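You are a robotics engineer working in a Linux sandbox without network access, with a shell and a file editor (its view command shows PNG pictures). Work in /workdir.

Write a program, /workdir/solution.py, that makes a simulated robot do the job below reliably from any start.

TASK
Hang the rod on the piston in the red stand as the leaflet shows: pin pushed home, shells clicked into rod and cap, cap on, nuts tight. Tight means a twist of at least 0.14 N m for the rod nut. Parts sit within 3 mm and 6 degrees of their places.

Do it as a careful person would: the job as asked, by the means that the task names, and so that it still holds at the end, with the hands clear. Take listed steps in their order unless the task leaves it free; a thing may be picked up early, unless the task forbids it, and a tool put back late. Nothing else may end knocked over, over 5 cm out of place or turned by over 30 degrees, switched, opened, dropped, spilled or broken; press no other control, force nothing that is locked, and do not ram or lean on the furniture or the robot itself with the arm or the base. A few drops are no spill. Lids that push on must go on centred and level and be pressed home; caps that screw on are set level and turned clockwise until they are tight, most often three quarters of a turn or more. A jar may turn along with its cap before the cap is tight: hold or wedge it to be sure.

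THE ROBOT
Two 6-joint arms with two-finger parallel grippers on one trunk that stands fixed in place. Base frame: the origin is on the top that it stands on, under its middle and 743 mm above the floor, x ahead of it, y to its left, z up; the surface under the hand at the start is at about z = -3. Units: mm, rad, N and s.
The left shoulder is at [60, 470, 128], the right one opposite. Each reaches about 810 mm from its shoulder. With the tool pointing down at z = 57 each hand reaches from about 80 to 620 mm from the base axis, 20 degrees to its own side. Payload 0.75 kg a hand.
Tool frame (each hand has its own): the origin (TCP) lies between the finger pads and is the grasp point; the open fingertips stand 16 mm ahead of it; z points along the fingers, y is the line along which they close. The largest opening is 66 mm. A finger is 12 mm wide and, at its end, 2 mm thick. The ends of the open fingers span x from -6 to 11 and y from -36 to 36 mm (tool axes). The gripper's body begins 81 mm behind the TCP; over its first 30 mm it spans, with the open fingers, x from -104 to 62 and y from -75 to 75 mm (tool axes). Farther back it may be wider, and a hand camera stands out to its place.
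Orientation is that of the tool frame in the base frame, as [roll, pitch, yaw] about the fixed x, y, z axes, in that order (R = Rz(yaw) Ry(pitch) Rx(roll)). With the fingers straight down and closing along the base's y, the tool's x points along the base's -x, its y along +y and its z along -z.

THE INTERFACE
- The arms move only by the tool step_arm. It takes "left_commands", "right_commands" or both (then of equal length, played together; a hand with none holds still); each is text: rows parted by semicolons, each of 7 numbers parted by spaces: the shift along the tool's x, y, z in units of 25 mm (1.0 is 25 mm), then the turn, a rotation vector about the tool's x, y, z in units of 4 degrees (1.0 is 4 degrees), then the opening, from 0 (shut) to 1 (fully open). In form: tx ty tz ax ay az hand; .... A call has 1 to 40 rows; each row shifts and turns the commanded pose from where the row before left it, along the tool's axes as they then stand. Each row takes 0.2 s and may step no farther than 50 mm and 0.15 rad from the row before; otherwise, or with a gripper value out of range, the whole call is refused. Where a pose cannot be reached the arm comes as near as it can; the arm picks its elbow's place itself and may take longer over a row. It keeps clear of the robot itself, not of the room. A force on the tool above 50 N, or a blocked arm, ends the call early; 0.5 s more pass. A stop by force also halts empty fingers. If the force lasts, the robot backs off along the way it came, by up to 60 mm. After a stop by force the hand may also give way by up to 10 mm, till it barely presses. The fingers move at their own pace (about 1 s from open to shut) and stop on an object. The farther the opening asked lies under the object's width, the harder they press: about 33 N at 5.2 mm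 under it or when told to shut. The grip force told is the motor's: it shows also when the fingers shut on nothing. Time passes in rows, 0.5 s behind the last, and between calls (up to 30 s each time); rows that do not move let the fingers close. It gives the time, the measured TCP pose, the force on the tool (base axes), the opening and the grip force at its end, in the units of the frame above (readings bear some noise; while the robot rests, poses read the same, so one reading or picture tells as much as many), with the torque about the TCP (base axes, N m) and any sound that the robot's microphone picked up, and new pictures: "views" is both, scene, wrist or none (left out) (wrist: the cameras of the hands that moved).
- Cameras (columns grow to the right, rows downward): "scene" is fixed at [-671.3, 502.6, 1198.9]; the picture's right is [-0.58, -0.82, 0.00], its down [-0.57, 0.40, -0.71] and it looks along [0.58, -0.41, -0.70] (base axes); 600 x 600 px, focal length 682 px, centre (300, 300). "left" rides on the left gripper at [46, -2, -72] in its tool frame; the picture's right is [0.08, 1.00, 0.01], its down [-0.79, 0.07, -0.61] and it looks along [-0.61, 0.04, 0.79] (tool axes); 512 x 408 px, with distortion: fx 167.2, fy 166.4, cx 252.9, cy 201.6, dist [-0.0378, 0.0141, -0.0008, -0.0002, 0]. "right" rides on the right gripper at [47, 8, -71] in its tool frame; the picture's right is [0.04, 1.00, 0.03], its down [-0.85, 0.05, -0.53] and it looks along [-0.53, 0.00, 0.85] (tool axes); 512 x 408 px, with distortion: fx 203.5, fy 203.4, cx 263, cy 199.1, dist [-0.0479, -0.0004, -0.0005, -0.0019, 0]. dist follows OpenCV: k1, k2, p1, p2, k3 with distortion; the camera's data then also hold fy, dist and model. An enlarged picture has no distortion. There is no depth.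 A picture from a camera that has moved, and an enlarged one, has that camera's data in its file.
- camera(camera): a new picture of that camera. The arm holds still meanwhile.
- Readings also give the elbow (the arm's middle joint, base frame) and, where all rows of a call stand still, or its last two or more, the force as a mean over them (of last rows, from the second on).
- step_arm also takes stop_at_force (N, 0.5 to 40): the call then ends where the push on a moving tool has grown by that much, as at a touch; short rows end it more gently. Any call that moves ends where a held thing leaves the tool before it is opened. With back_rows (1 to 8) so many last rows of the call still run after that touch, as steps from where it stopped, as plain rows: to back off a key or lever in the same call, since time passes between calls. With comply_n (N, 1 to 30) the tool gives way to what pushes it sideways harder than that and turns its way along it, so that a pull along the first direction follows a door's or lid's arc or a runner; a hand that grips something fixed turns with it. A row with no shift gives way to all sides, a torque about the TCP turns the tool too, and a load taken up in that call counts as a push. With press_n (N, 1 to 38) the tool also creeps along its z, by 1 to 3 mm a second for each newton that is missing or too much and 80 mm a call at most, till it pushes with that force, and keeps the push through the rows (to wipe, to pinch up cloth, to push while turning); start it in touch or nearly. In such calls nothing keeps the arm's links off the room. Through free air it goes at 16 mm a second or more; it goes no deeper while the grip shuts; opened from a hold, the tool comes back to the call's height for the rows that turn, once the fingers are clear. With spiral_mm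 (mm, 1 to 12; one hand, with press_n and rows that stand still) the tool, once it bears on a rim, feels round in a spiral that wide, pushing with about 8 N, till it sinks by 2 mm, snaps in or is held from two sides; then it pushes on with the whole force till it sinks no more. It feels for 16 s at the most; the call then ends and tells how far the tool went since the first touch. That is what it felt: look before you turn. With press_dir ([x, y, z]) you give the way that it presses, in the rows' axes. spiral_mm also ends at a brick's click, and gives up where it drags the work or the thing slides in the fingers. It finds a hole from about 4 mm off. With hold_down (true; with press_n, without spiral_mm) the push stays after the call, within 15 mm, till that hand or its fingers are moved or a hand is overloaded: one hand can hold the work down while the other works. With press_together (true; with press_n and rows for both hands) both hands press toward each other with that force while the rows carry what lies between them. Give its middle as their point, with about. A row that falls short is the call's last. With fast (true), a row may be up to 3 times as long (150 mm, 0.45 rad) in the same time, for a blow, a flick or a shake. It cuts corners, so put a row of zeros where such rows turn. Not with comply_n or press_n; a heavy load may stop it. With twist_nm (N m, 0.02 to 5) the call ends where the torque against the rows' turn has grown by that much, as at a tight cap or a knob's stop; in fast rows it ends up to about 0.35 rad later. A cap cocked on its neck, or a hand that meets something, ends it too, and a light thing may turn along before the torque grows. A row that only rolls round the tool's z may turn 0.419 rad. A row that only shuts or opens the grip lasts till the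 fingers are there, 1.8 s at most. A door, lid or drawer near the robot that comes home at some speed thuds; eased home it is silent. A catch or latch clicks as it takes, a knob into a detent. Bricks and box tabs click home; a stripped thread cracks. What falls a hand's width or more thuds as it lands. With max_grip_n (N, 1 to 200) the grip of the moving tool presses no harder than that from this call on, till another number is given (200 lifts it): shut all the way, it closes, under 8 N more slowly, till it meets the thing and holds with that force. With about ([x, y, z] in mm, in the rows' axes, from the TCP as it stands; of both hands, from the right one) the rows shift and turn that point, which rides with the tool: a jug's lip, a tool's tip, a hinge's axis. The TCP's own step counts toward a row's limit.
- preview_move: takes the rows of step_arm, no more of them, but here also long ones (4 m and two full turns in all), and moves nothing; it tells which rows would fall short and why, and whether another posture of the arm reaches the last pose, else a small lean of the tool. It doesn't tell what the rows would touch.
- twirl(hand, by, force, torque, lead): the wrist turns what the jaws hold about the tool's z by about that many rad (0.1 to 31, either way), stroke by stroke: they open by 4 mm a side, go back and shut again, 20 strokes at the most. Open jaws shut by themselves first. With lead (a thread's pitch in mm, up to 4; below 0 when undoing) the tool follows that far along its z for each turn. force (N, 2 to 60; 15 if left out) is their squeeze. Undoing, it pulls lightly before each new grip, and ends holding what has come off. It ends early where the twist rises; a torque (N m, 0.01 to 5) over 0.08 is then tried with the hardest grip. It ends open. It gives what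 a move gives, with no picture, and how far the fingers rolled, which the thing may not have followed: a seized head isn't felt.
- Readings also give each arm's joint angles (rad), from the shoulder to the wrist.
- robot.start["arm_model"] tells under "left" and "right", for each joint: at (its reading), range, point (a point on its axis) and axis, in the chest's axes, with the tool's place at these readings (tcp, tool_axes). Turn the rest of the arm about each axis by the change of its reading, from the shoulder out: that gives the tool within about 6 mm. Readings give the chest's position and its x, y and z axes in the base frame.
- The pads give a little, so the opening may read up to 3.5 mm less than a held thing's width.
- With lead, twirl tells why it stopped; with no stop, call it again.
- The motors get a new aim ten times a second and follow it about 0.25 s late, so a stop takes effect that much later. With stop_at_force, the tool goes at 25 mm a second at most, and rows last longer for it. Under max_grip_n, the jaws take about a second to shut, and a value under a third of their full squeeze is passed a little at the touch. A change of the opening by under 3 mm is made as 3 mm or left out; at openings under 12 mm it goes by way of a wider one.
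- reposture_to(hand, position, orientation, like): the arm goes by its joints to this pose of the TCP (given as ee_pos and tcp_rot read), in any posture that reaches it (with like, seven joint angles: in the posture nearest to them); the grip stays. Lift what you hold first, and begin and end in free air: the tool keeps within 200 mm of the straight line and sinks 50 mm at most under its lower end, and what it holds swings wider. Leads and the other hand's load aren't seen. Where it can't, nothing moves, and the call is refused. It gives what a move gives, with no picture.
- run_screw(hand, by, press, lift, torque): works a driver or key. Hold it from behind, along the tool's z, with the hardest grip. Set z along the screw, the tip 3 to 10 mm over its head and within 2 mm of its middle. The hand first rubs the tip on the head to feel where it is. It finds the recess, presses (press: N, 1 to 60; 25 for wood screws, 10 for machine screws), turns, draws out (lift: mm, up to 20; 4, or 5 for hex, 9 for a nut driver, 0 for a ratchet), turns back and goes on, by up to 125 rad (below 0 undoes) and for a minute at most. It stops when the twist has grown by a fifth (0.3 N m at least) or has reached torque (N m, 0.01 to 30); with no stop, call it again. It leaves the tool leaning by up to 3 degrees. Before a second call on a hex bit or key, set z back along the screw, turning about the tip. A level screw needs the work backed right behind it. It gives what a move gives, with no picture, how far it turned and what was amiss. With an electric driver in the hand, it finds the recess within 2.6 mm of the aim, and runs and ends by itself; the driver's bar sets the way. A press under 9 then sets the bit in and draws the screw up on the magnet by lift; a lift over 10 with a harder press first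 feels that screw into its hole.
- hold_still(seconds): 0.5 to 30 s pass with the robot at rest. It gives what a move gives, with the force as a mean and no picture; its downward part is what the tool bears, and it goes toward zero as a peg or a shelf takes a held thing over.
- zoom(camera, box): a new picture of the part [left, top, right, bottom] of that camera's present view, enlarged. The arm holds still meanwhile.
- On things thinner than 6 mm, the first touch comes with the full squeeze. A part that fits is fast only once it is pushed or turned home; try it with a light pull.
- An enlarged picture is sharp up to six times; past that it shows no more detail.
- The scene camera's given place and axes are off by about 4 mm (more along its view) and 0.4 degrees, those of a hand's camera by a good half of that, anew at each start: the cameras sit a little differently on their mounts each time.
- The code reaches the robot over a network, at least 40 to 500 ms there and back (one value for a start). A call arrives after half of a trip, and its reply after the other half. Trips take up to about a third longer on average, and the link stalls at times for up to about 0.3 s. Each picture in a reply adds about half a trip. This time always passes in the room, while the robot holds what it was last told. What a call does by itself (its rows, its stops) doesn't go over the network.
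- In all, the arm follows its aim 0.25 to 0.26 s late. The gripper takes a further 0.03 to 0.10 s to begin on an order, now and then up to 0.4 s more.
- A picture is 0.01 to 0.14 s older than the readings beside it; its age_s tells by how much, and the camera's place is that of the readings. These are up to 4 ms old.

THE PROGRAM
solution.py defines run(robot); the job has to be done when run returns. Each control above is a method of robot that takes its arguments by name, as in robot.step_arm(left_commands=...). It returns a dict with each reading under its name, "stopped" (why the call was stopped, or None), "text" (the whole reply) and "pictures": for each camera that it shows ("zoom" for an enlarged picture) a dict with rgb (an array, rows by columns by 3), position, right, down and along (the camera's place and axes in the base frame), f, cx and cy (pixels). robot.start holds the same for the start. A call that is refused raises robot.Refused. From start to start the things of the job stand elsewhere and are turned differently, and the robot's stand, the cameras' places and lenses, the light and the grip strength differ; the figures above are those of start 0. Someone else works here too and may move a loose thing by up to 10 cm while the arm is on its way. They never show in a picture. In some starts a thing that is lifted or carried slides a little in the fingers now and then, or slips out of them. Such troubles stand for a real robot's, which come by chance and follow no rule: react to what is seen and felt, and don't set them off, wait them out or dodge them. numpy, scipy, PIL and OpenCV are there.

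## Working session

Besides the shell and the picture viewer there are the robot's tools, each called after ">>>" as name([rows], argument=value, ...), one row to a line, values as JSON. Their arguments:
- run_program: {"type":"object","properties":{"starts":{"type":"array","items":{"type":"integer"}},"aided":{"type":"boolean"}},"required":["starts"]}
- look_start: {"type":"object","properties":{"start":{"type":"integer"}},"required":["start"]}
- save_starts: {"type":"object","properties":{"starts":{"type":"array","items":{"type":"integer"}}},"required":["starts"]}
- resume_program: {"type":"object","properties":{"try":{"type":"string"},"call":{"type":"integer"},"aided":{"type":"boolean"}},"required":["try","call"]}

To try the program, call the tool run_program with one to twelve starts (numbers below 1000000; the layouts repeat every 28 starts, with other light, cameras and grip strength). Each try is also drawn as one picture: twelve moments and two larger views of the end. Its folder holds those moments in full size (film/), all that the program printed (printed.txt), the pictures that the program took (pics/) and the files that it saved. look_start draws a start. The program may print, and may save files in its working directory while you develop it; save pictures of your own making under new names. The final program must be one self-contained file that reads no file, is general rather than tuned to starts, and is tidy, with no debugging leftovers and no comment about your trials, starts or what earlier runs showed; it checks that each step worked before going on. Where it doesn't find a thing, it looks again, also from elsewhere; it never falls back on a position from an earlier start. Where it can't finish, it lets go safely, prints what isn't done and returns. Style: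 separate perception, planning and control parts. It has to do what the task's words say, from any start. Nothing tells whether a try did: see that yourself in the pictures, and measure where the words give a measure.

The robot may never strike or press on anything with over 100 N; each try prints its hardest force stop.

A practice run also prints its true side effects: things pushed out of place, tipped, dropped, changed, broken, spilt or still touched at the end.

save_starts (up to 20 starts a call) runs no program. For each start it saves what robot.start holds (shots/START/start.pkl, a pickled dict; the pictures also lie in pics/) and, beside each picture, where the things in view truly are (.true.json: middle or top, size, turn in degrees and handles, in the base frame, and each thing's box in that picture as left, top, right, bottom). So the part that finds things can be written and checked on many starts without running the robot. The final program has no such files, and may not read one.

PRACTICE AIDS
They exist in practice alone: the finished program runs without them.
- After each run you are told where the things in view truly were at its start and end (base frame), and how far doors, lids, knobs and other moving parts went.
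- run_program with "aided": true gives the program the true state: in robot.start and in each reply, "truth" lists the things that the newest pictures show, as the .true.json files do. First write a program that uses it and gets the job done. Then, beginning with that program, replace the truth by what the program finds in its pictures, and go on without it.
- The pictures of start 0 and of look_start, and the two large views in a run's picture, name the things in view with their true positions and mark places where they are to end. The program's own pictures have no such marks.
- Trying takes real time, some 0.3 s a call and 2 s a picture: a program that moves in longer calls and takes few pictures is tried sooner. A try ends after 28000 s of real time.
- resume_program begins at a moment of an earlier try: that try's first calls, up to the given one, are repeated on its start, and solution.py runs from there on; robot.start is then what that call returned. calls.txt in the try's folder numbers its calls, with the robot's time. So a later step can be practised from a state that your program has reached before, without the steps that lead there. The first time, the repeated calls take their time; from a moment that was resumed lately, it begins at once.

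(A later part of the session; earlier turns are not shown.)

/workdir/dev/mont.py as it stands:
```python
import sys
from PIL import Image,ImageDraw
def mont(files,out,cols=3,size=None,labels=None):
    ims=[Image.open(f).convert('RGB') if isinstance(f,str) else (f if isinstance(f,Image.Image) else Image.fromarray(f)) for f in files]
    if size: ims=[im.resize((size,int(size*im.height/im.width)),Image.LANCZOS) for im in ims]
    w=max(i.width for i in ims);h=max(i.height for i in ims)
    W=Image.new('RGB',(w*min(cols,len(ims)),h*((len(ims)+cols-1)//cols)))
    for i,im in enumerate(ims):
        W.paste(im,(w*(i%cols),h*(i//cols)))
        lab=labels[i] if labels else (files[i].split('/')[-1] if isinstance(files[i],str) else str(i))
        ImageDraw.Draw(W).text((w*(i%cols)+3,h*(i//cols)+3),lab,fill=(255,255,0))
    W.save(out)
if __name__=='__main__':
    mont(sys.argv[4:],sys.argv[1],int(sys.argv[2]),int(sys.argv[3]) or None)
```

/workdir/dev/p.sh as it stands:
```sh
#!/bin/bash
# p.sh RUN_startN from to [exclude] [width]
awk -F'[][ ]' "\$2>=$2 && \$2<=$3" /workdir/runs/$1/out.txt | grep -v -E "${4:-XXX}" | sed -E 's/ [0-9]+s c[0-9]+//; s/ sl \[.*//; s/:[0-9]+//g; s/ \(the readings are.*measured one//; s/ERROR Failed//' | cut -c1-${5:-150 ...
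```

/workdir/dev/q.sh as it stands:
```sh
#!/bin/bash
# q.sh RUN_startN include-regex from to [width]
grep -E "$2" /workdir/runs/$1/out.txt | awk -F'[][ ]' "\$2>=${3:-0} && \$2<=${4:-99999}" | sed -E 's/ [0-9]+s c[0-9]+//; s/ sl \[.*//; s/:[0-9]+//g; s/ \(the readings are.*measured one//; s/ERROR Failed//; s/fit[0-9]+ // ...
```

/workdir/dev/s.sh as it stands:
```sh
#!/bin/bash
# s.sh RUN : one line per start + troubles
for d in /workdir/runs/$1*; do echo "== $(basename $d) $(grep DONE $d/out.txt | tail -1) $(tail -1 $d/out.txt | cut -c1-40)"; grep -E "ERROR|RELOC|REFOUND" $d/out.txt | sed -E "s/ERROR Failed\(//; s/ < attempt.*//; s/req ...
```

>>> run_program(starts=[236,253,261,249,263,264,265,266,267,268,269], aided=true)

```text
start 236: the program ran to its end; ended at 2301 s after 1238 calls; force stops 0; side effects: none; picture: runs/060_start236/film.png
truly, at the start (base frame, mm): studded rod middle [108.0, 177.0, 7.0], turned 161.0 degrees; wrist pin middle [179.0, 332.0, 19.0], turned -92.0 degrees; rod cap middle [336.0, -87.0, 12.0], turned 36.0 degrees; bearing shell middle [188.0, -305.0, 8.0], turned -2.0 degrees; bearing shell middle [202.0, -424.0, 8.0], turned -110.0 degrees; rod nut middle [47.0, -100.0, 2.0], turned -5.0 degrees; rod nut middle [77.0, -7.0, 2.0], turned -94.0 degrees; leaflet middle [377.0, 218.0, 121.0], turned -81.0 degrees; bare piston middle [176.0, 11.0, 37.0], turned 178.0 degrees
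truly, at the end (base frame, mm): studded rod middle [175.0, 11.0, 115.0], turned -1.0 degrees; wrist pin middle [175.0, 11.0, 40.0], turned 89.0 degrees; rod cap middle [176.0, 12.0, 187.0], turned 178.0 degrees; bearing shell middle [176.0, 12.0, 159.0], turned -1.0 degrees; bearing shell middle [176.0, 12.0, 183.0], turned -2.0 degrees; rod nut middle [176.0, 44.0, 202.0], turned -129.0 degrees; rod nut middle [175.0, -20.0, 202.0], turned 47.0 degrees; leaflet middle [377.0, 218.0, 121.0], turned -81.0 degrees

start 253: the program ran to its end; ended at 1799 s after 1231 calls; force stops 0; side effects: none; picture: runs/060_start253/film.png
truly, at the start (base frame, mm): studded rod middle [399.0, -150.0, 6.0], turned -12.0 degrees; wrist pin middle [382.0, -251.0, 18.0], turned 89.0 degrees; rod cap middle [528.0, 372.0, 11.0], turned 177.0 degrees; bearing shell middle [484.0, 235.0, 7.0], turned 135.0 degrees; bearing shell middle [398.0, 317.0, 7.0], turned 178.0 degrees; rod nut middle [529.0, 126.0, 1.0], turned -134.0 degrees; rod nut middle [273.0, 131.0, 1.0], turned 61.0 degrees; bare piston middle [377.0, 69.0, 36.0], turned -1.0 degrees; leaflet middle [176.0, -106.0, 125.0], turned 90.0 degrees
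truly, at the end (base frame, mm): studded rod middle [378.0, 69.0, 114.0], turned 0.0 degrees; wrist pin middle [379.0, 69.0, 38.0], turned -90.0 degrees; rod cap middle [378.0, 70.0, 185.0], turned 179.0 degrees; bearing shell middle [378.0, 70.0, 181.0], turned 0.0 degrees; bearing shell middle [378.0, 69.0, 157.0], turned 180.0 degrees; rod nut middle [378.0, 101.0, 200.0], turned -114.0 degrees; rod nut middle [378.0, 38.0, 200.0], turned 63.0 degrees

start 261: the program ran to its end; ended at 2379 s after 1363 calls; force stops 0; side effects: none; picture: runs/060_start261/film.png
truly, at the start (base frame, mm): studded rod middle [119.0, 185.0, 8.0], turned -176.0 degrees; wrist pin middle [148.0, 306.0, 19.0], turned -93.0 degrees; rod cap middle [277.0, 133.0, 12.0], turned -156.0 degrees; bearing shell middle [112.0, 89.0, 8.0], turned -170.0 degrees; bearing shell middle [221.0, -91.0, 6.0], turned 142.0 degrees; rod nut middle [274.0, -172.0, 3.0], turned -53.0 degrees; rod nut middle [40.0, -234.0, 3.0], turned 138.0 degrees; leaflet middle [486.0, 165.0, 119.0], turned -86.0 degrees; bare piston middle [140.0, -14.0, 37.0], turned 177.0 degrees
truly, at the end (base frame, mm): studded rod middle [140.0, -14.0, 115.0], turned 177.0 degrees; wrist pin middle [141.0, -14.0, 40.0], turned -93.0 degrees; rod cap middle [141.0, -13.0, 186.0], turned -3.0 degrees; bearing shell middle [141.0, -13.0, 182.0], turned -3.0 degrees; bearing shell middle [141.0, -14.0, 158.0], turned 178.0 degrees; rod nut middle [142.0, 18.0, 201.0], turned -108.0 degrees; rod nut middle [139.0, -45.0, 202.0], turned 133.0 degrees

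start 249: the program ran to its end; ended at 2594 s after 1582 calls; force stops 0; side effects: none; picture: runs/060_start249/film.png
truly, at the start (base frame, mm): studded rod middle [182.0, 144.0, 2.0], turned 171.0 degrees; wrist pin middle [151.0, 310.0, 13.0], turned -88.0 degrees; rod cap middle [305.0, -47.0, 7.0], turned -98.0 degrees; bearing shell middle [343.0, -229.0, 2.0], turned -60.0 degrees; bearing shell middle [248.0, -437.0, 2.0], turned -69.0 degrees; rod nut middle [307.0, -158.0, -3.0], turned -13.0 degrees; rod nut middle [403.0, -146.0, -3.0], turned 82.0 degrees; leaflet middle [461.0, 231.0, 128.0], turned -76.0 degrees; bare piston middle [171.0, -10.0, 30.0], turned -178.0 degrees
truly, at the end (base frame, mm): studded rod middle [171.0, -10.0, 103.0], turned 2.0 degrees; wrist pin middle [171.0, -10.0, 32.0], turned 92.0 degrees; rod cap middle [171.0, -10.0, 170.0], turned 2.0 degrees; bearing shell middle [171.0, -10.0, 143.0], turned -177.0 degrees; bearing shell middle [171.0, -10.0, 166.0], turned 2.0 degrees; rod nut middle [173.0, -39.0, 184.0], turned 24.0 degrees; rod nut middle [170.0, 20.0, 184.0], turned 24.0 degrees; leaflet middle [461.0, 231.0, 128.0], turned -76.0 degrees

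start 263: the program ran to its end; ended at 1800 s after 1021 calls; force stops 0; side effects: none; picture: runs/060_start263/film.png
truly, at the start (base frame, mm): studded rod middle [240.0, 90.0, 1.0], turned 163.0 degrees; wrist pin middle [165.0, 239.0, 12.0], turned -96.0 degrees; rod cap middle [297.0, -228.0, 5.0], turned 110.0 degrees; bearing shell middle [212.0, -510.0, 1.0], turned 133.0 degrees; bearing shell middle [113.0, -222.0, 1.0], turned 103.0 degrees; rod nut middle [289.0, -69.0, -4.0], turned 47.0 degrees; rod nut middle [54.0, -172.0, -4.0], turned 138.0 degrees; leaflet middle [471.0, 225.0, 118.0], turned -98.0 degrees; bare piston middle [142.0, -80.0, 28.0], turned 174.0 degrees; cross screwdriver middle [350.0, 863.0, 5.0], turned 84.0 degrees; scrap tray middle [490.0, 859.0, 8.0], turned -96.0 degrees
truly, at the end (base frame, mm): studded rod middle [142.0, -80.0, 100.0], turned -5.0 degrees; wrist pin middle [142.0, -81.0, 31.0], turned 85.0 degrees; rod cap middle [142.0, -80.0, 166.0], turned 175.0 degrees; bearing shell middle [142.0, -80.0, 163.0], turned 175.0 degrees; bearing shell middle [142.0, -80.0, 140.0], turned 175.0 degrees; rod nut middle [145.0, -51.0, 180.0], turned -147.0 degrees; rod nut middle [139.0, -109.0, 180.0], turned -155.0 degrees; leaflet middle [471.0, 225.0, 118.0], turned -98.0 degrees

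start 264: the program ran to its end; ended at 2854 s after 1298 calls; force stops 0; side effects: none; picture: runs/060_start264/film.png
truly, at the start (base frame, mm): studded rod middle [108.0, 177.0, 7.0], turned 161.0 degrees; wrist pin middle [179.0, 332.0, 19.0], turned -92.0 degrees; rod cap middle [336.0, -87.0, 12.0], turned 36.0 degrees; bearing shell middle [189.0, -305.0, 8.0], turned -2.0 degrees; bearing shell middle [203.0, -424.0, 8.0], turned -110.0 degrees; rod nut middle [77.0, -7.0, 2.0], turned -94.0 degrees; bare piston middle [176.0, 11.0, 37.0], turned 178.0 degrees; leaflet middle [377.0, 218.0, 121.0], turned -81.0 degrees
truly, at the end (base frame, mm): studded rod middle [176.0, 12.0, 115.0], turned -2.0 degrees; wrist pin middle [176.0, 11.0, 40.0], turned 88.0 degrees; rod cap middle [177.0, 13.0, 187.0], turned -2.0 degrees; bearing shell middle [176.0, 13.0, 159.0], turned -2.0 degrees; bearing shell middle [177.0, 13.0, 183.0], turned 177.0 degrees; rod nut middle [175.0, -19.0, 203.0], turned -23.0 degrees; rod nut middle [177.0, 45.0, 202.0], turned -132.0 degrees; leaflet middle [377.0, 218.0, 121.0], turned -81.0 degrees

start 265: the program ran to its end; ended at 2002 s after 1119 calls; force stops 0; side effects: none; picture: runs/060_start265/film.png
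truly, at the start (base frame, mm): studded rod middle [248.0, 216.0, 8.0], turned 173.0 degrees; wrist pin middle [138.0, 355.0, 20.0], turned -84.0 degrees; rod cap middle [305.0, 60.0, 13.0], turned 9.0 degrees; bearing shell middle [243.0, -19.0, 21.0], turned -38.0 degrees; bearing shell middle [210.0, -350.0, 9.0], turned -120.0 degrees; rod nut middle [366.0, -87.0, 3.0], turned 56.0 degrees; rod nut middle [370.0, 35.0, 3.0], turned 21.0 degrees; bare piston middle [180.0, 38.0, 37.0], turned -174.0 degrees; leaflet middle [452.0, 405.0, 139.0], turned -85.0 degrees
truly, at the end (base frame, mm): studded rod middle [181.0, 39.0, 115.0], turned 7.0 degrees; wrist pin middle [181.0, 38.0, 40.0], turned 97.0 degrees; rod cap middle [181.0, 40.0, 186.0], turned -173.0 degrees; bearing shell middle [181.0, 40.0, 181.0], turned -173.0 degrees; bearing shell middle [181.0, 40.0, 157.0], turned -173.0 degrees; rod nut middle [185.0, 9.0, 201.0], turned -42.0 degrees; rod nut middle [177.0, 72.0, 200.0], turned -99.0 degrees; leaflet middle [452.0, 405.0, 139.0], turned -85.0 degrees

start 266: the program ran to its end; ended at 1648 s after 955 calls; force stops 0; side effects: none; picture: runs/060_start266/film.png
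truly, at the start (base frame, mm): studded rod middle [150.0, 161.0, 11.0], turned 179.0 degrees; wrist pin middle [139.0, 270.0, 22.0], turned -88.0 degrees; rod cap middle [56.0, -158.0, 16.0], turned -83.0 degrees; bearing shell middle [163.0, -265.0, 11.0], turned 155.0 degrees; bearing shell middle [218.0, -482.0, 11.0], turned -45.0 degrees; rod nut middle [312.0, -261.0, 6.0], turned 30.0 degrees; rod nut middle [198.0, -338.0, 6.0], turned -166.0 degrees; leaflet middle [474.0, 289.0, 142.0], turned -89.0 degrees; bare piston middle [158.0, -49.0, 40.0], turned -178.0 degrees; lead chart middle [750.0, 269.0, 134.0], turned 92.0 degrees
truly, at the end (base frame, mm): studded rod middle [158.0, -49.0, 117.0], turned -177.0 degrees; wrist pin middle [158.0, -50.0, 43.0], turned -87.0 degrees; rod cap middle [158.0, -49.0, 188.0], turned 3.0 degrees; bearing shell middle [158.0, -49.0, 160.0], turned -177.0 degrees; bearing shell middle [158.0, -49.0, 184.0], turned -178.0 degrees; rod nut middle [157.0, -18.0, 203.0], turned 4.0 degrees; rod nut middle [160.0, -81.0, 203.0], turned 127.0 degrees; leaflet middle [474.0, 289.0, 142.0], turned -89.0 degrees

start 267: the program ran to its end; ended at 1865 s after 1048 calls; force stops 0; side effects: none; picture: runs/060_start267/film.png
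truly, at the start (base frame, mm): studded rod middle [182.0, 152.0, 10.0], turned -175.0 degrees; wrist pin middle [153.0, 293.0, 21.0], turned -92.0 degrees; rod cap middle [228.0, -123.0, 15.0], turned 83.0 degrees; bearing shell middle [295.0, -262.0, 10.0], turned -163.0 degrees; bearing shell middle [172.0, -239.0, 10.0], turned 120.0 degrees; rod nut middle [56.0, -311.0, 5.0], turned -26.0 degrees; rod nut middle [244.0, -60.0, 5.0], turned 42.0 degrees; leaflet middle [463.0, 177.0, 139.0], turned -83.0 degrees; bare piston middle [151.0, -28.0, 38.0], turned 178.0 degrees
truly, at the end (base frame, mm): studded rod middle [151.0, -28.0, 113.0], turned 179.0 degrees; wrist pin middle [150.0, -28.0, 41.0], turned -91.0 degrees; rod cap middle [151.0, -28.0, 180.0], turned 179.0 degrees; bearing shell middle [151.0, -28.0, 154.0], turned 179.0 degrees; rod nut middle [150.0, -59.0, 195.0], turned 98.0 degrees; rod nut middle [151.0, 2.0, 195.0], turned 37.0 degrees; leaflet middle [463.0, 177.0, 139.0], turned -83.0 degrees

start 268: the program ran to its end; ended at 1964 s after 1076 calls; force stops 0; side effects: none; picture: runs/060_start268/film.png
truly, at the start (base frame, mm): studded rod middle [76.0, 185.0, 11.0], turned -147.0 degrees; wrist pin middle [157.0, 312.0, 23.0], turned -91.0 degrees; rod cap middle [269.0, -75.0, 16.0], turned -162.0 degrees; bearing shell middle [274.0, 78.0, 11.0], turned 70.0 degrees; bearing shell middle [206.0, -446.0, 11.0], turned 100.0 degrees; rod nut middle [259.0, -256.0, 6.0], turned -34.0 degrees; rod nut middle [287.0, -330.0, 6.0], turned -142.0 degrees; leaflet middle [458.0, 255.0, 136.0], turned -102.0 degrees
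truly, at the end (base frame, mm): studded rod middle [165.0, -8.0, 120.0], turned 0.0 degrees; wrist pin middle [164.0, -9.0, 44.0], turned -90.0 degrees; rod cap middle [164.0, -7.0, 192.0], turned 0.0 degrees; bearing shell middle [165.0, -8.0, 164.0], turned -180.0 degrees; rod nut middle [165.0, 25.0, 207.0], turned 35.0 degrees; rod nut middle [165.0, -40.0, 208.0], turned 50.0 degrees; leaflet middle [458.0, 255.0, 136.0], turned -102.0 degrees

start 269: the program ran to its end; ended at 1858 s after 1170 calls; force stops 0; side effects: none; picture: runs/060_start269/film.png
truly, at the start (base frame, mm): studded rod middle [223.0, 173.0, 6.0], turned -143.0 degrees; wrist pin middle [127.0, 301.0, 17.0], turned -86.0 degrees; rod cap middle [49.0, -142.0, 11.0], turned -39.0 degrees; bearing shell middle [244.0, -94.0, 7.0], turned -10.0 degrees; bearing shell middle [311.0, -39.0, 7.0], turned 29.0 degrees; rod nut middle [304.0, -100.0, 1.0], turned 80.0 degrees; rod nut middle [334.0, -123.0, 1.0], turned -29.0 degrees; leaflet middle [433.0, 293.0, 128.0], turned -89.0 degrees; bare piston middle [157.0, -18.0, 33.0], turned -176.0 degrees
truly, at the end (base frame, mm): studded rod middle [157.0, -17.0, 106.0], turned 5.0 degrees; wrist pin middle [157.0, -17.0, 36.0], turned -85.0 degrees; rod cap middle [158.0, -16.0, 173.0], turned -176.0 degrees; bearing shell middle [157.0, -17.0, 146.0], turned 4.0 degrees; bearing shell middle [158.0, -16.0, 169.0], turned 4.0 degrees; rod nut middle [155.0, 13.0, 187.0], turned 46.0 degrees; rod nut middle [160.0, -46.0, 187.0], turned -95.0 degrees; leaflet middle [433.0, 293.0, 128.0], turned -89.0 degrees
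```

```bash
cd /workdir; for s in 267 268; do grep -c "heard: snap" runs/060_start$s/out.txt; grep TRUTH runs/060_start$s/out.txt | tail -1 | cut -c1-300; done; dev/s.sh 060 8 170
```

```text
2
[1044 1852s c244]    TRUTH rod[-1  0 75] y0 t0 pin[-2  0  3] y-270 t90 cap[ -1   0 142] y0 t180 shell[ -1   0 139] y-179 t180 shell[ -1   0 116] y0 t0 nut[ -2 -31 157] y-81 t0 nut[ -1  30 157] y-142 t0
2
[1073 1947s c197]    TRUTH rod[ 1  1 79] y180 t0 pin[0 0 3] y90 t90 cap[  0   2 151] y180 t180 shell[  1   1 123] y0 t0 shell[  0   2 147] y0 t180 nut[  1  34 166] y215 t0 nut[  1 -31 167] y230 t0
== 060_start236 [1236 2285s c275] DONE pin checked [1238 2301s c275] END
[327 582s] 'the right arm stopped: stopped in row 6 (right hand): the held thing left the tool; the commanded pose is now the measured one') check < send < follow < slide
[357 643s] REFOUND shell [ 187.22 -309.17 7.61] [-0. 0.06 1. ]
[363 659s] 'the shell is not where it should be') measure < sight < approach < pick < acquire < fetch < present < lay_shell < fit_shell < <lambda>
[388 704s] REFOUND shell [ 161.9 -223.91 7.24] [-0. -0.06 1. ]
== 060_start249 [1579 2581s c237] DONE pin checked [1582 2594s c238] END
[335 597s] 'the pin does not go home') drive_pin
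[371 653s] 'the right arm stopped: out of reach') check < send < follow < settle < shove < drive_pin
[391 687s] 'the right arm stopped: out of reach') check < send < push < drive_pin
[564 916s] 'the shell catches on the rod') insert < lay_shell < fit_shell < <lambda>
[654 1031s] 'the shell catches on the rod') insert < lay_shell < fit_shell < <lambda>
[740 1123s] 'the shell catches on the rod') insert < lay_shell < fit_shell < <lambda>
[763 1162s] RELOCATED shell [287.08 14.71 1.24]
[1298 2039s] 'the nut jams above the cap') tighten < tighten_nut < <lambda>
== 060_start253 [1228 1791s c217] DONE pin checked [1231 1799s c217] END
[436 656s] RELOCATED cap [ 451.95 -104.01 12.24]
== 060_start261 [1360 2367s c306] DONE pin checked [1363 2378s c306] END
[473 785s] RELOCATED shell [ 396.53 -181.17 9.44]
[549 897s] 'the shell is not where it should be') measure < sight < approach < pick < acquire < relocate < arrange < fetch < present < lay_shell < fit_shell < <lambda>
[651 1128s] REFOUND shell [108.43 87.9 9.57] [0. 0.01 1. ]
== 060_start263 [1015 1774s c206] DONE pin checked [1021 1800s c207] END
== 060_start264 [1295 2840s c313] DONE pin checked [1298 2853s c313] END
[280 621s] 'the right arm stopped: stopped in row 10 (right hand): the held thing left the tool; the commanded pose is now the measured one') check < send < follow < slid
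[306 671s] REFOUND shell [ 149.36 -336.69 5.44] [1. 0. 0.]
[340 765s] RELOCATED shell [ 395.63 -182.41 5.19]
[371 830s] RELOCATED shell [ 386.33 -173.9 7.98]
[654 1380s] 'the right arm cannot move straight there') line < slide < draw_out < fetch < present < start_nut < <lambda>
[740 1580s] 'the nut does not go onto its stud') start_nut < <lambda>
== 060_start265 [1116 1988s c214] DONE pin checked [1119 2001s c214] END
[352 657s] REFOUND shell [237.61 -19.75 22.15] [-0. -0.05 1. ]
[1107 1968s] 'the pin does not go home') drive_pin < check_pin
== 060_start266 [952 1635s c200] DONE pin checked [955 1648s c200] END
== 060_start267 [1044 1852s c244] DONE pin checked [1048 1865s c244] END
[141 306s] 'the right arm stopped: stopped in row 1 (right hand): the held thing left the tool; the commanded pose is now the measured one') check < send < push < feed < 
[168 352s] REFOUND rod [ 81.84 -74.02 41.7 ] [ 0.89 0. -0.45]
[575 988s] 'the nut is not where it should be') measure < sight < approach < pick < acquire < fetch < present < start_nut < <lambda>
[596 1025s] REFOUND nut [ 66.81 -261.58 5.95] [-0.04 -0.02 1. ]
== 060_start268 [1073 1947s c197] DONE pin checked [1076 1964s c198] END
[1001 1795s] 'the left arm stopped: out of reach') check < send < follow < traverse < travel < travel < tighten < tighten_nut < <lambda>
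== 060_start269 [1165 1840s c222] DONE pin checked [1170 1858s c222] END
[320 509s] 'the pin does not go home') drive_pin
[367 583s] 'the shell is not where it should be') measure < sight < approach < pick < acquire < fetch < present < lay_shell < fit_shell < <lambda>
[403 642s] REFOUND shell [237.97 6.78 7.96] [0. 0.07 1. ]
[717 1054s] 'the nut does not go onto its stud') start_nut < <lambda>
```

```bash
cd /workdir; dev/q.sh 060_start249 "align shell in|push|ERROR|grip|TRUTH" 470 570 150; dev/q.sh 060_start249 "align shell in|push|ERROR|grip|inspect shell in" 764 830 150; echo; dev/q.sh 060_start249 "stroke|nutlook|ERROR|DONE" 1270 1580 170; echo; dev/p.sh 060_start265 1075 1119 "settle|travel" 130
```

```text
[475] align shell in rod [ 2.53 -0.4 183.86 0.21 -0.17 -179.94] w 17.80
[488] align shell in rod [ -0.56 -1.23 142.3 -0.31 0.82 179.47] w 17.80
[498] push right 5 missing 6.10 e 3.00 err [ 0.36 -0.59 6.1 ] deg 0.18 F [-0.9, -5.5, 4.2]
[511] align shell in rod [ 0.38 0.79 142.12 -0.03 -0.91 -179.85] w 17.80
[521] push right 6 missing 6.45 e 3.00 err [ 1.25 -0.42 6.45] deg 0.30 F [-1.3, -7.2, 1.5]
[532] align shell in rod [ 0.27 -0.15 141.85 0.1 0.31 -180.01] w 17.80
[547] push right 6 missing 6.45 e 3.00 err [-0.31 0.01 6.45] deg 0.24 F [-1.7, -4.2, 6.4]
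[556] align shell in rod [ 0.06 0.52 142.45 0.34 0.26 -179.75] w 17.80
[562] push right 5 missing 6.11 e 3.00 err [0.39 0.03 6.11] deg 0.23 F [-1.4, -7.2, 2.1]
[564] ('the shell catches on the rod') insert < lay_shell < fit_shell < <lambda> < attempt
[564]    TRUTH rod[ 0  0 73] y180 t0 pin[-1  0  2] y270 t90 shell[  0   0 134] y181 t1
[778] push left 1 missing -1.20 e 0.00 err [ 0.89 1.54 -1.21] deg 0.21 F [-0.9, 1.5, 1.0]
[779] grip shell left dw -0.81
[788] align shell in rod [ 0.38 -1.17 186.4 0.82 -0.15 0.82] w 17.80
[793] align shell in rod [ 1.12 -0.41 144.75 -0.79 -0. 0.25] w 17.80
[799] push left 4 missing -0.07 e 1.50 err [-0.58 0.8 -0.07] deg 0.08 F [2.4, -10.3, 2.8]
[805] inspect shell in rod [ -0.04 0.27 123.41 -1.2 -0.34 0.87]
[826] push left 7 missing 5.15 e 15.26 err [-0.08 -1.18 5.15] deg 0.38 F [-0.5, -1.5, 21.0]
[830] inspect shell in rod [ -0.11 -0.23 122.63 -1.54 -0.35 0.98]

[1270] nutlook h 1.74 yaw 55.25 rod [ 0.82 0.04 -2.58]
[1295] stroke peak 0.32 angle 5.10 8 6 4 4 9 18 16/11.9 12/11.9 13/11.9 15/11.9 21/11.9 18/11.9 20/11.9 25/11.9 27/11.9 26/12.2 31/12.2
[1298] nutlook h 2.69 yaw 23.10 rod [ 0.48 0.74 -14.93]
[1298] ('the nut jams above the cap') require < tighten < tighten_nut < <lambda> < attempt
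[1312] nutlook h 0.52 yaw 22.29 rod [ 0.62 0.36 -14.64]
[1321] stroke peak 0.39 angle 0.24 39
[1324] nutlook h 0.34 yaw 22.53 rod [ -0.24 0.16 -15.14]
[1324] DONE first nut run down
[1335] nutlook h 6.74 yaw 14.74 rod [ -0.38 0.13 -15.27]
[1348] stroke peak 0.07 angle 4.92 6 4 4 6
[1354] nutlook h 5.65 yaw 32.49 rod [ -0.42 0.18 -15.23]
[1368] stroke peak 0.09 angle 5.22 4 8 4 8
[1374] nutlook h 4.64 yaw 32.65 rod [ -0.4 0.14 -15.18]
[1385] stroke peak 0.11 angle 5.22 6 8 10 8
[1391] nutlook h 3.56 yaw 33.17 rod [ -0.31 0.15 -15.2 ]
[1405] stroke peak 0.09 angle 5.22 3 4 9 7
[1411] nutlook h 2.62 yaw 34.14 rod [ -0.46 0.18 -15.23]
[1428] stroke peak 0.11 angle 5.22 6 1 10 5
[1434] nutlook h 1.67 yaw 35.09 rod [ -0.56 0.17 -14.94]
[1462] stroke peak 0.14 angle 5.22 13 7/11.9 9 5 7 6 5 6 6 7 8 6
[1468] nutlook h 0.56 yaw 35.91 rod [ -0.53 0.31 -14.83]
[1494] stroke peak 0.31 angle 3.36 10 10 10 5 6 3 9 5 5 7 3 9 19 17/11.9 19/11.9 21/11.9 31/11.9
[1497] nutlook h -0.14 yaw 28.49 rod [ -0.57 0.36 -15.64]
[1497] DONE second nut run down
[1509] nutlook h 0.18 yaw 20.86 rod [ -0.5 0.14 -15.34]
[1528] stroke peak 0.36 angle 0.24 36
[1531] nutlook h 0.18 yaw 21.40 rod [ -0.5 0.36 -15.35]
[1531] DONE first nut tight
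[1541] nutlook h 0.22 yaw 25.82 rod [ -0.5 0.22 -15.5 ]
[1552] stroke peak 0.40 angle 0.24 39
[1555] nutlook h -0.11 yaw 19.32 rod [ -0.46 0.42 -15.5 ]
[1555] DONE second nut tight
[1574] DONE rod set straight
[1579] DONE pin checked

[1080] fit242 measure_base stand sc 0.50 [308, 45] [-0.01 -0. -0. -0.01 0. -0. ]
[1080] fit243 measure_base piston sc 0.54 [255] [ 0.2 0.06 -0.01 -0.03 -0.02 0.14]
[1080] fit244 inspect pin sc 0.48 [129] [-2.39 0.14 0.18 -0. 1.11 -0.86]
[1080] inspect pin in piston [-2.05 0.14 43.72 -0. 1.11 -0.86]
[1093] push left 2 missing -0.07 e 0.00 err [ 0.09 -0.16 -0.19] deg 0.08 F [-1.2, -5.1, -4.9]
[1099] push left 6 missing 3.41 e 6.00 err [-3.39 -0.45 1.15] deg 0.21 F [-7.1, -1.8, 2.9]
[1107] fit245 measure_base stand sc 0.52 [305, 48] [-0.02 -0.01 0. -0. -0. -0.01]
[1107] fit246 measure_base piston sc 0.51 [257] [ 0.35 0.14 -0.01 -0.01 0.03 -0.07]
[1107] fit247 inspect pin sc 0.40 [124] [-1.17 0.16 0.08 0. 0.99 -0.81]
[1107] fit248 inspect pin sc 0.50 [127] [-2.01 0.08 0.33 0. 1.66 -1.51]
[1107] fit249 inspect pin sc 0.51 [125] [-0.19 -0.02 0.05 0. 0.24 -0.25]
[1107] inspect pin in piston [-2.61 0.06 43.92 -0. 1.91 -1.77]
[1107] ('the pin does not go home') require < drive_pin < check_pin < attempt
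[1107]    TRUTH rod[ 0  1 78] y180 t1 pin[0 0 3] y270 t90 cap[  0   2 149] y0 t179 shell[  0   2 144] y0 t179 shell[  0   2 120] y
[1116] fit250 measure_base stand sc 0.52 [236, 397] [ 0.02 -0.01 0.02 -0.03 -0.01 -0.01]
[1116] fit251 measure_base piston sc 0.52 [229, 166] [-0.35 -0.18 0. -0.02 -0.04 -0.22]
[1116] fit252 inspect pin sc 0.32 [122, 101] [ 2.2 0.43 0.06 -0. 0.72 -0.47]
[1116] fit253 inspect pin sc 0.31 [127, 119] [ 0.81 0.04 -0.76 0. 1.52 -0.35]
[1116] fit254 inspect pin sc 0.32 [126, 119] [-0.09 0.03 -0.04 0. 0.15 -0.07]
[1116] fit255 inspect pin sc 0.36 [128, 100] [ 1.8 0.8 0.17 -0. 1.79 -1.07]
[1116] fit256 inspect pin sc 0.36 [127, 100] [ 0.03 0.01 0.03 -0. -0.02 -0.01]
[1116] inspect pin in piston [-0.78 0.81 43.74 -0. 1.77 -1.07]
[1116]    TRUTH rod[ 0  1 78] y180 t1 pin[0 0 3] y270 t90 cap[  0   2 149] y0 t179 shell[  0   2 144] y0 t179 shell[  0   2 120] y
[1116] DONE pin checked
[1116] CHECKPOINT 16 call 1116
[1119] END
```

```bash
cd /workdir; dev/q.sh 060_start261 "sight|test|ERROR|travel" 543 590 110; n=$(grep -E "^\[549.*sight shell" runs/060_start261/out.txt | head -1 | sed -E 's/.*fit([0-9]+).*/\1/'); m=$(grep -E "align shell sc" runs/060_start249/out.txt | head -2 | tail -1 | sed -E 's/.*fit([0-9]+).*/\1/'); python3 dev/mont.py view/m.png 1 1300 runs/060_start261/fit$(printf %03d $n).jpg runs/060_start249/fit$(printf %03d $m).jpg
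```

```text
[545] travel right [0.87 0.77 1.13 0.44 1.84 0.72] [272. -88. 66.]
[549] sight shell sc 0.04 [ 0.12 -2.18 -0.08 0.35 -0.01 0.35]
[549] sight shell sc 0.05 [ 0.31 -2.54 -0.79 0.2 -0.68 -0.4 ]
[549] sight shell sc 0.05 [-0.01 0.5 -0.63 0.18 0.2 -0.1 ]
[549] sight shell sc 0.05 [-0.16 0.94 -5.62 -7.29 -0.35 2.1 ]
[549] sight shell sc 0.06 [ 0.28 0.42 0.18 -1.18 0.43 0.83]
[549] ('the shell is not where it should be') measure < sight < approach < pick < acquire < relocate < arrange
[554] travel right [0.63 0.01 2.06 0.66 1.13 1.59] [ 262. -183. 123.]
[559] travel right [ 0.71 0.55 1.26 0.51 1.74 -1.31] [ 320. -120. 129.]
[562] travel right [ 1.87 0.07 2.06 -0.84 1.2 -1.78] [ 97. -124. 119.]
[565] travel right [ 1.07 0.47 1.14 0.1 1.75 -1.65] [254. -72. 166.]
[569] test shell sc 0.06 [-0.31 0.99 0.44 -0.98 -3.85 0.02]
[569] test shell sc 0.09 [-2.72 0.52 0.36 0.83 4.49 9.17]
[569] test shell sc 0.09 [ 3.69 0.63 -3.57 -0.49 0.14 -2.67]
[569] test shell sc 0.11 [ 3.3 -0.34 -1.84 0.99 -1.56 10.59]
[571] test shell sc 0.14 [ 0.9 1.11 1.51 -3.54 1.25 -1.81]
[571] test shell sc 0.21 [ 0.27 0.77 0.26 -1.79 5.47 -2.99]
[573] test shell sc 0.09 [ 2.81 -0.03 -0.28 -1.23 -1. -7.55]
[573] test shell sc 0.08 [ 2.42 0.01 0.41 0.36 -1.02 5.94]
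[573] test shell sc 0.12 [-4.26 -0.99 -1.04 0.4 1.38 -8.38]
[573] test shell sc 0.07 [ 1.54 -0.41 -0.42 -1.86 3.88 13.44]
[575] test shell sc 0.21 [ 0.29 0.73 0.99 -2.12 -2.21 0.1 ]
[575] test shell sc 0.21 [ 0.35 -0.31 0.2 -1.94 2.05 -0.15]
[577] test shell sc 0.04 [ 0.03 0.68 -2.45 3.38 -1.54 -0.96]
[577] test shell sc 0.04 [ 0.13 -3.04 -0.57 4.94 0.32 3.58]
[578] travel right [ 0. -0.35 1.45 0. 1.86 -0. ] [ 317. -467. 370.]
[579] travel left [-1.16 0.03 1.74 0.07 0.96 -1.06] [245. 72. 184.]
[583] travel left [-0.77 0.17 1.84 -0.65 0.9 -1.3 ] [306. 96. 125.]
[586] travel left [-0.69 -0.03 2.57 -1.93 0.67 -0.06] [257. 160. 86.]
```

View /workdir/view/m.png

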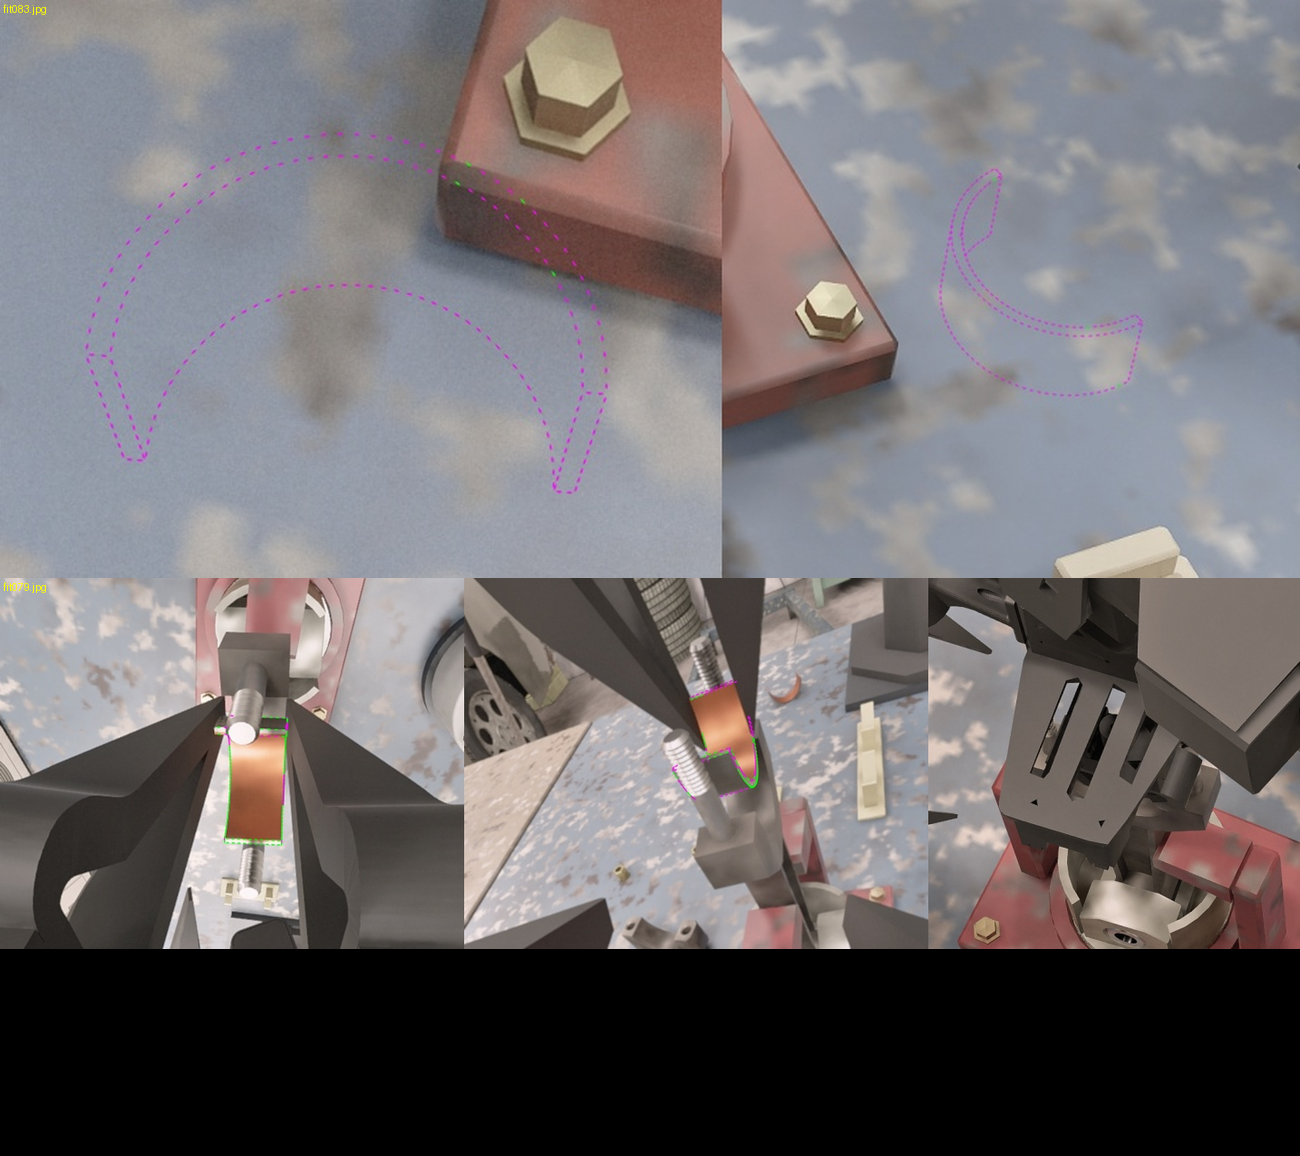

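```bash
cd /workdir; wc -l src/*; cat dev/build.sh
```

```text
   102 src/00_head.py
   230 src/10_view.py
   118 src/11_shapes.py
   129 src/12_edges.py
   253 src/13_parts.py
   134 src/14_search.py
    84 src/20_kinematics.py
   101 src/21_calibration.py
   211 src/22_space.py
    87 src/23_grasps.py
   226 src/24_planner.py
   141 src/30_arm.py
   125 src/31_hand.py
   262 src/32_cell.py
   137 src/33_scout.py
   172 src/34_handling.py
    87 src/35_nuts.py
   426 src/36_job.py
  3025 total
#!/bin/bash
# usage: build.sh [experiment.py]  -> dev/lib.py (all of src) and solution.py (lib + optional experiment)
cd /workdir; python3 - "$@" <<'P'
import glob,sys
t='\n\n\n'.join(open(f).read().strip('\n') for f in sorted(glob.glob('src/*.py')))+'\n'
open('dev/lib.py','w').write(t)
if len(sys.argv)>1: t='import sys;sys.path.insert(0,"/workdir/dev")\nfrom lib import *\n'+''.join(open(f).read() for f in sys.argv[1:])
open('solution.py','w').write(t)
P
```

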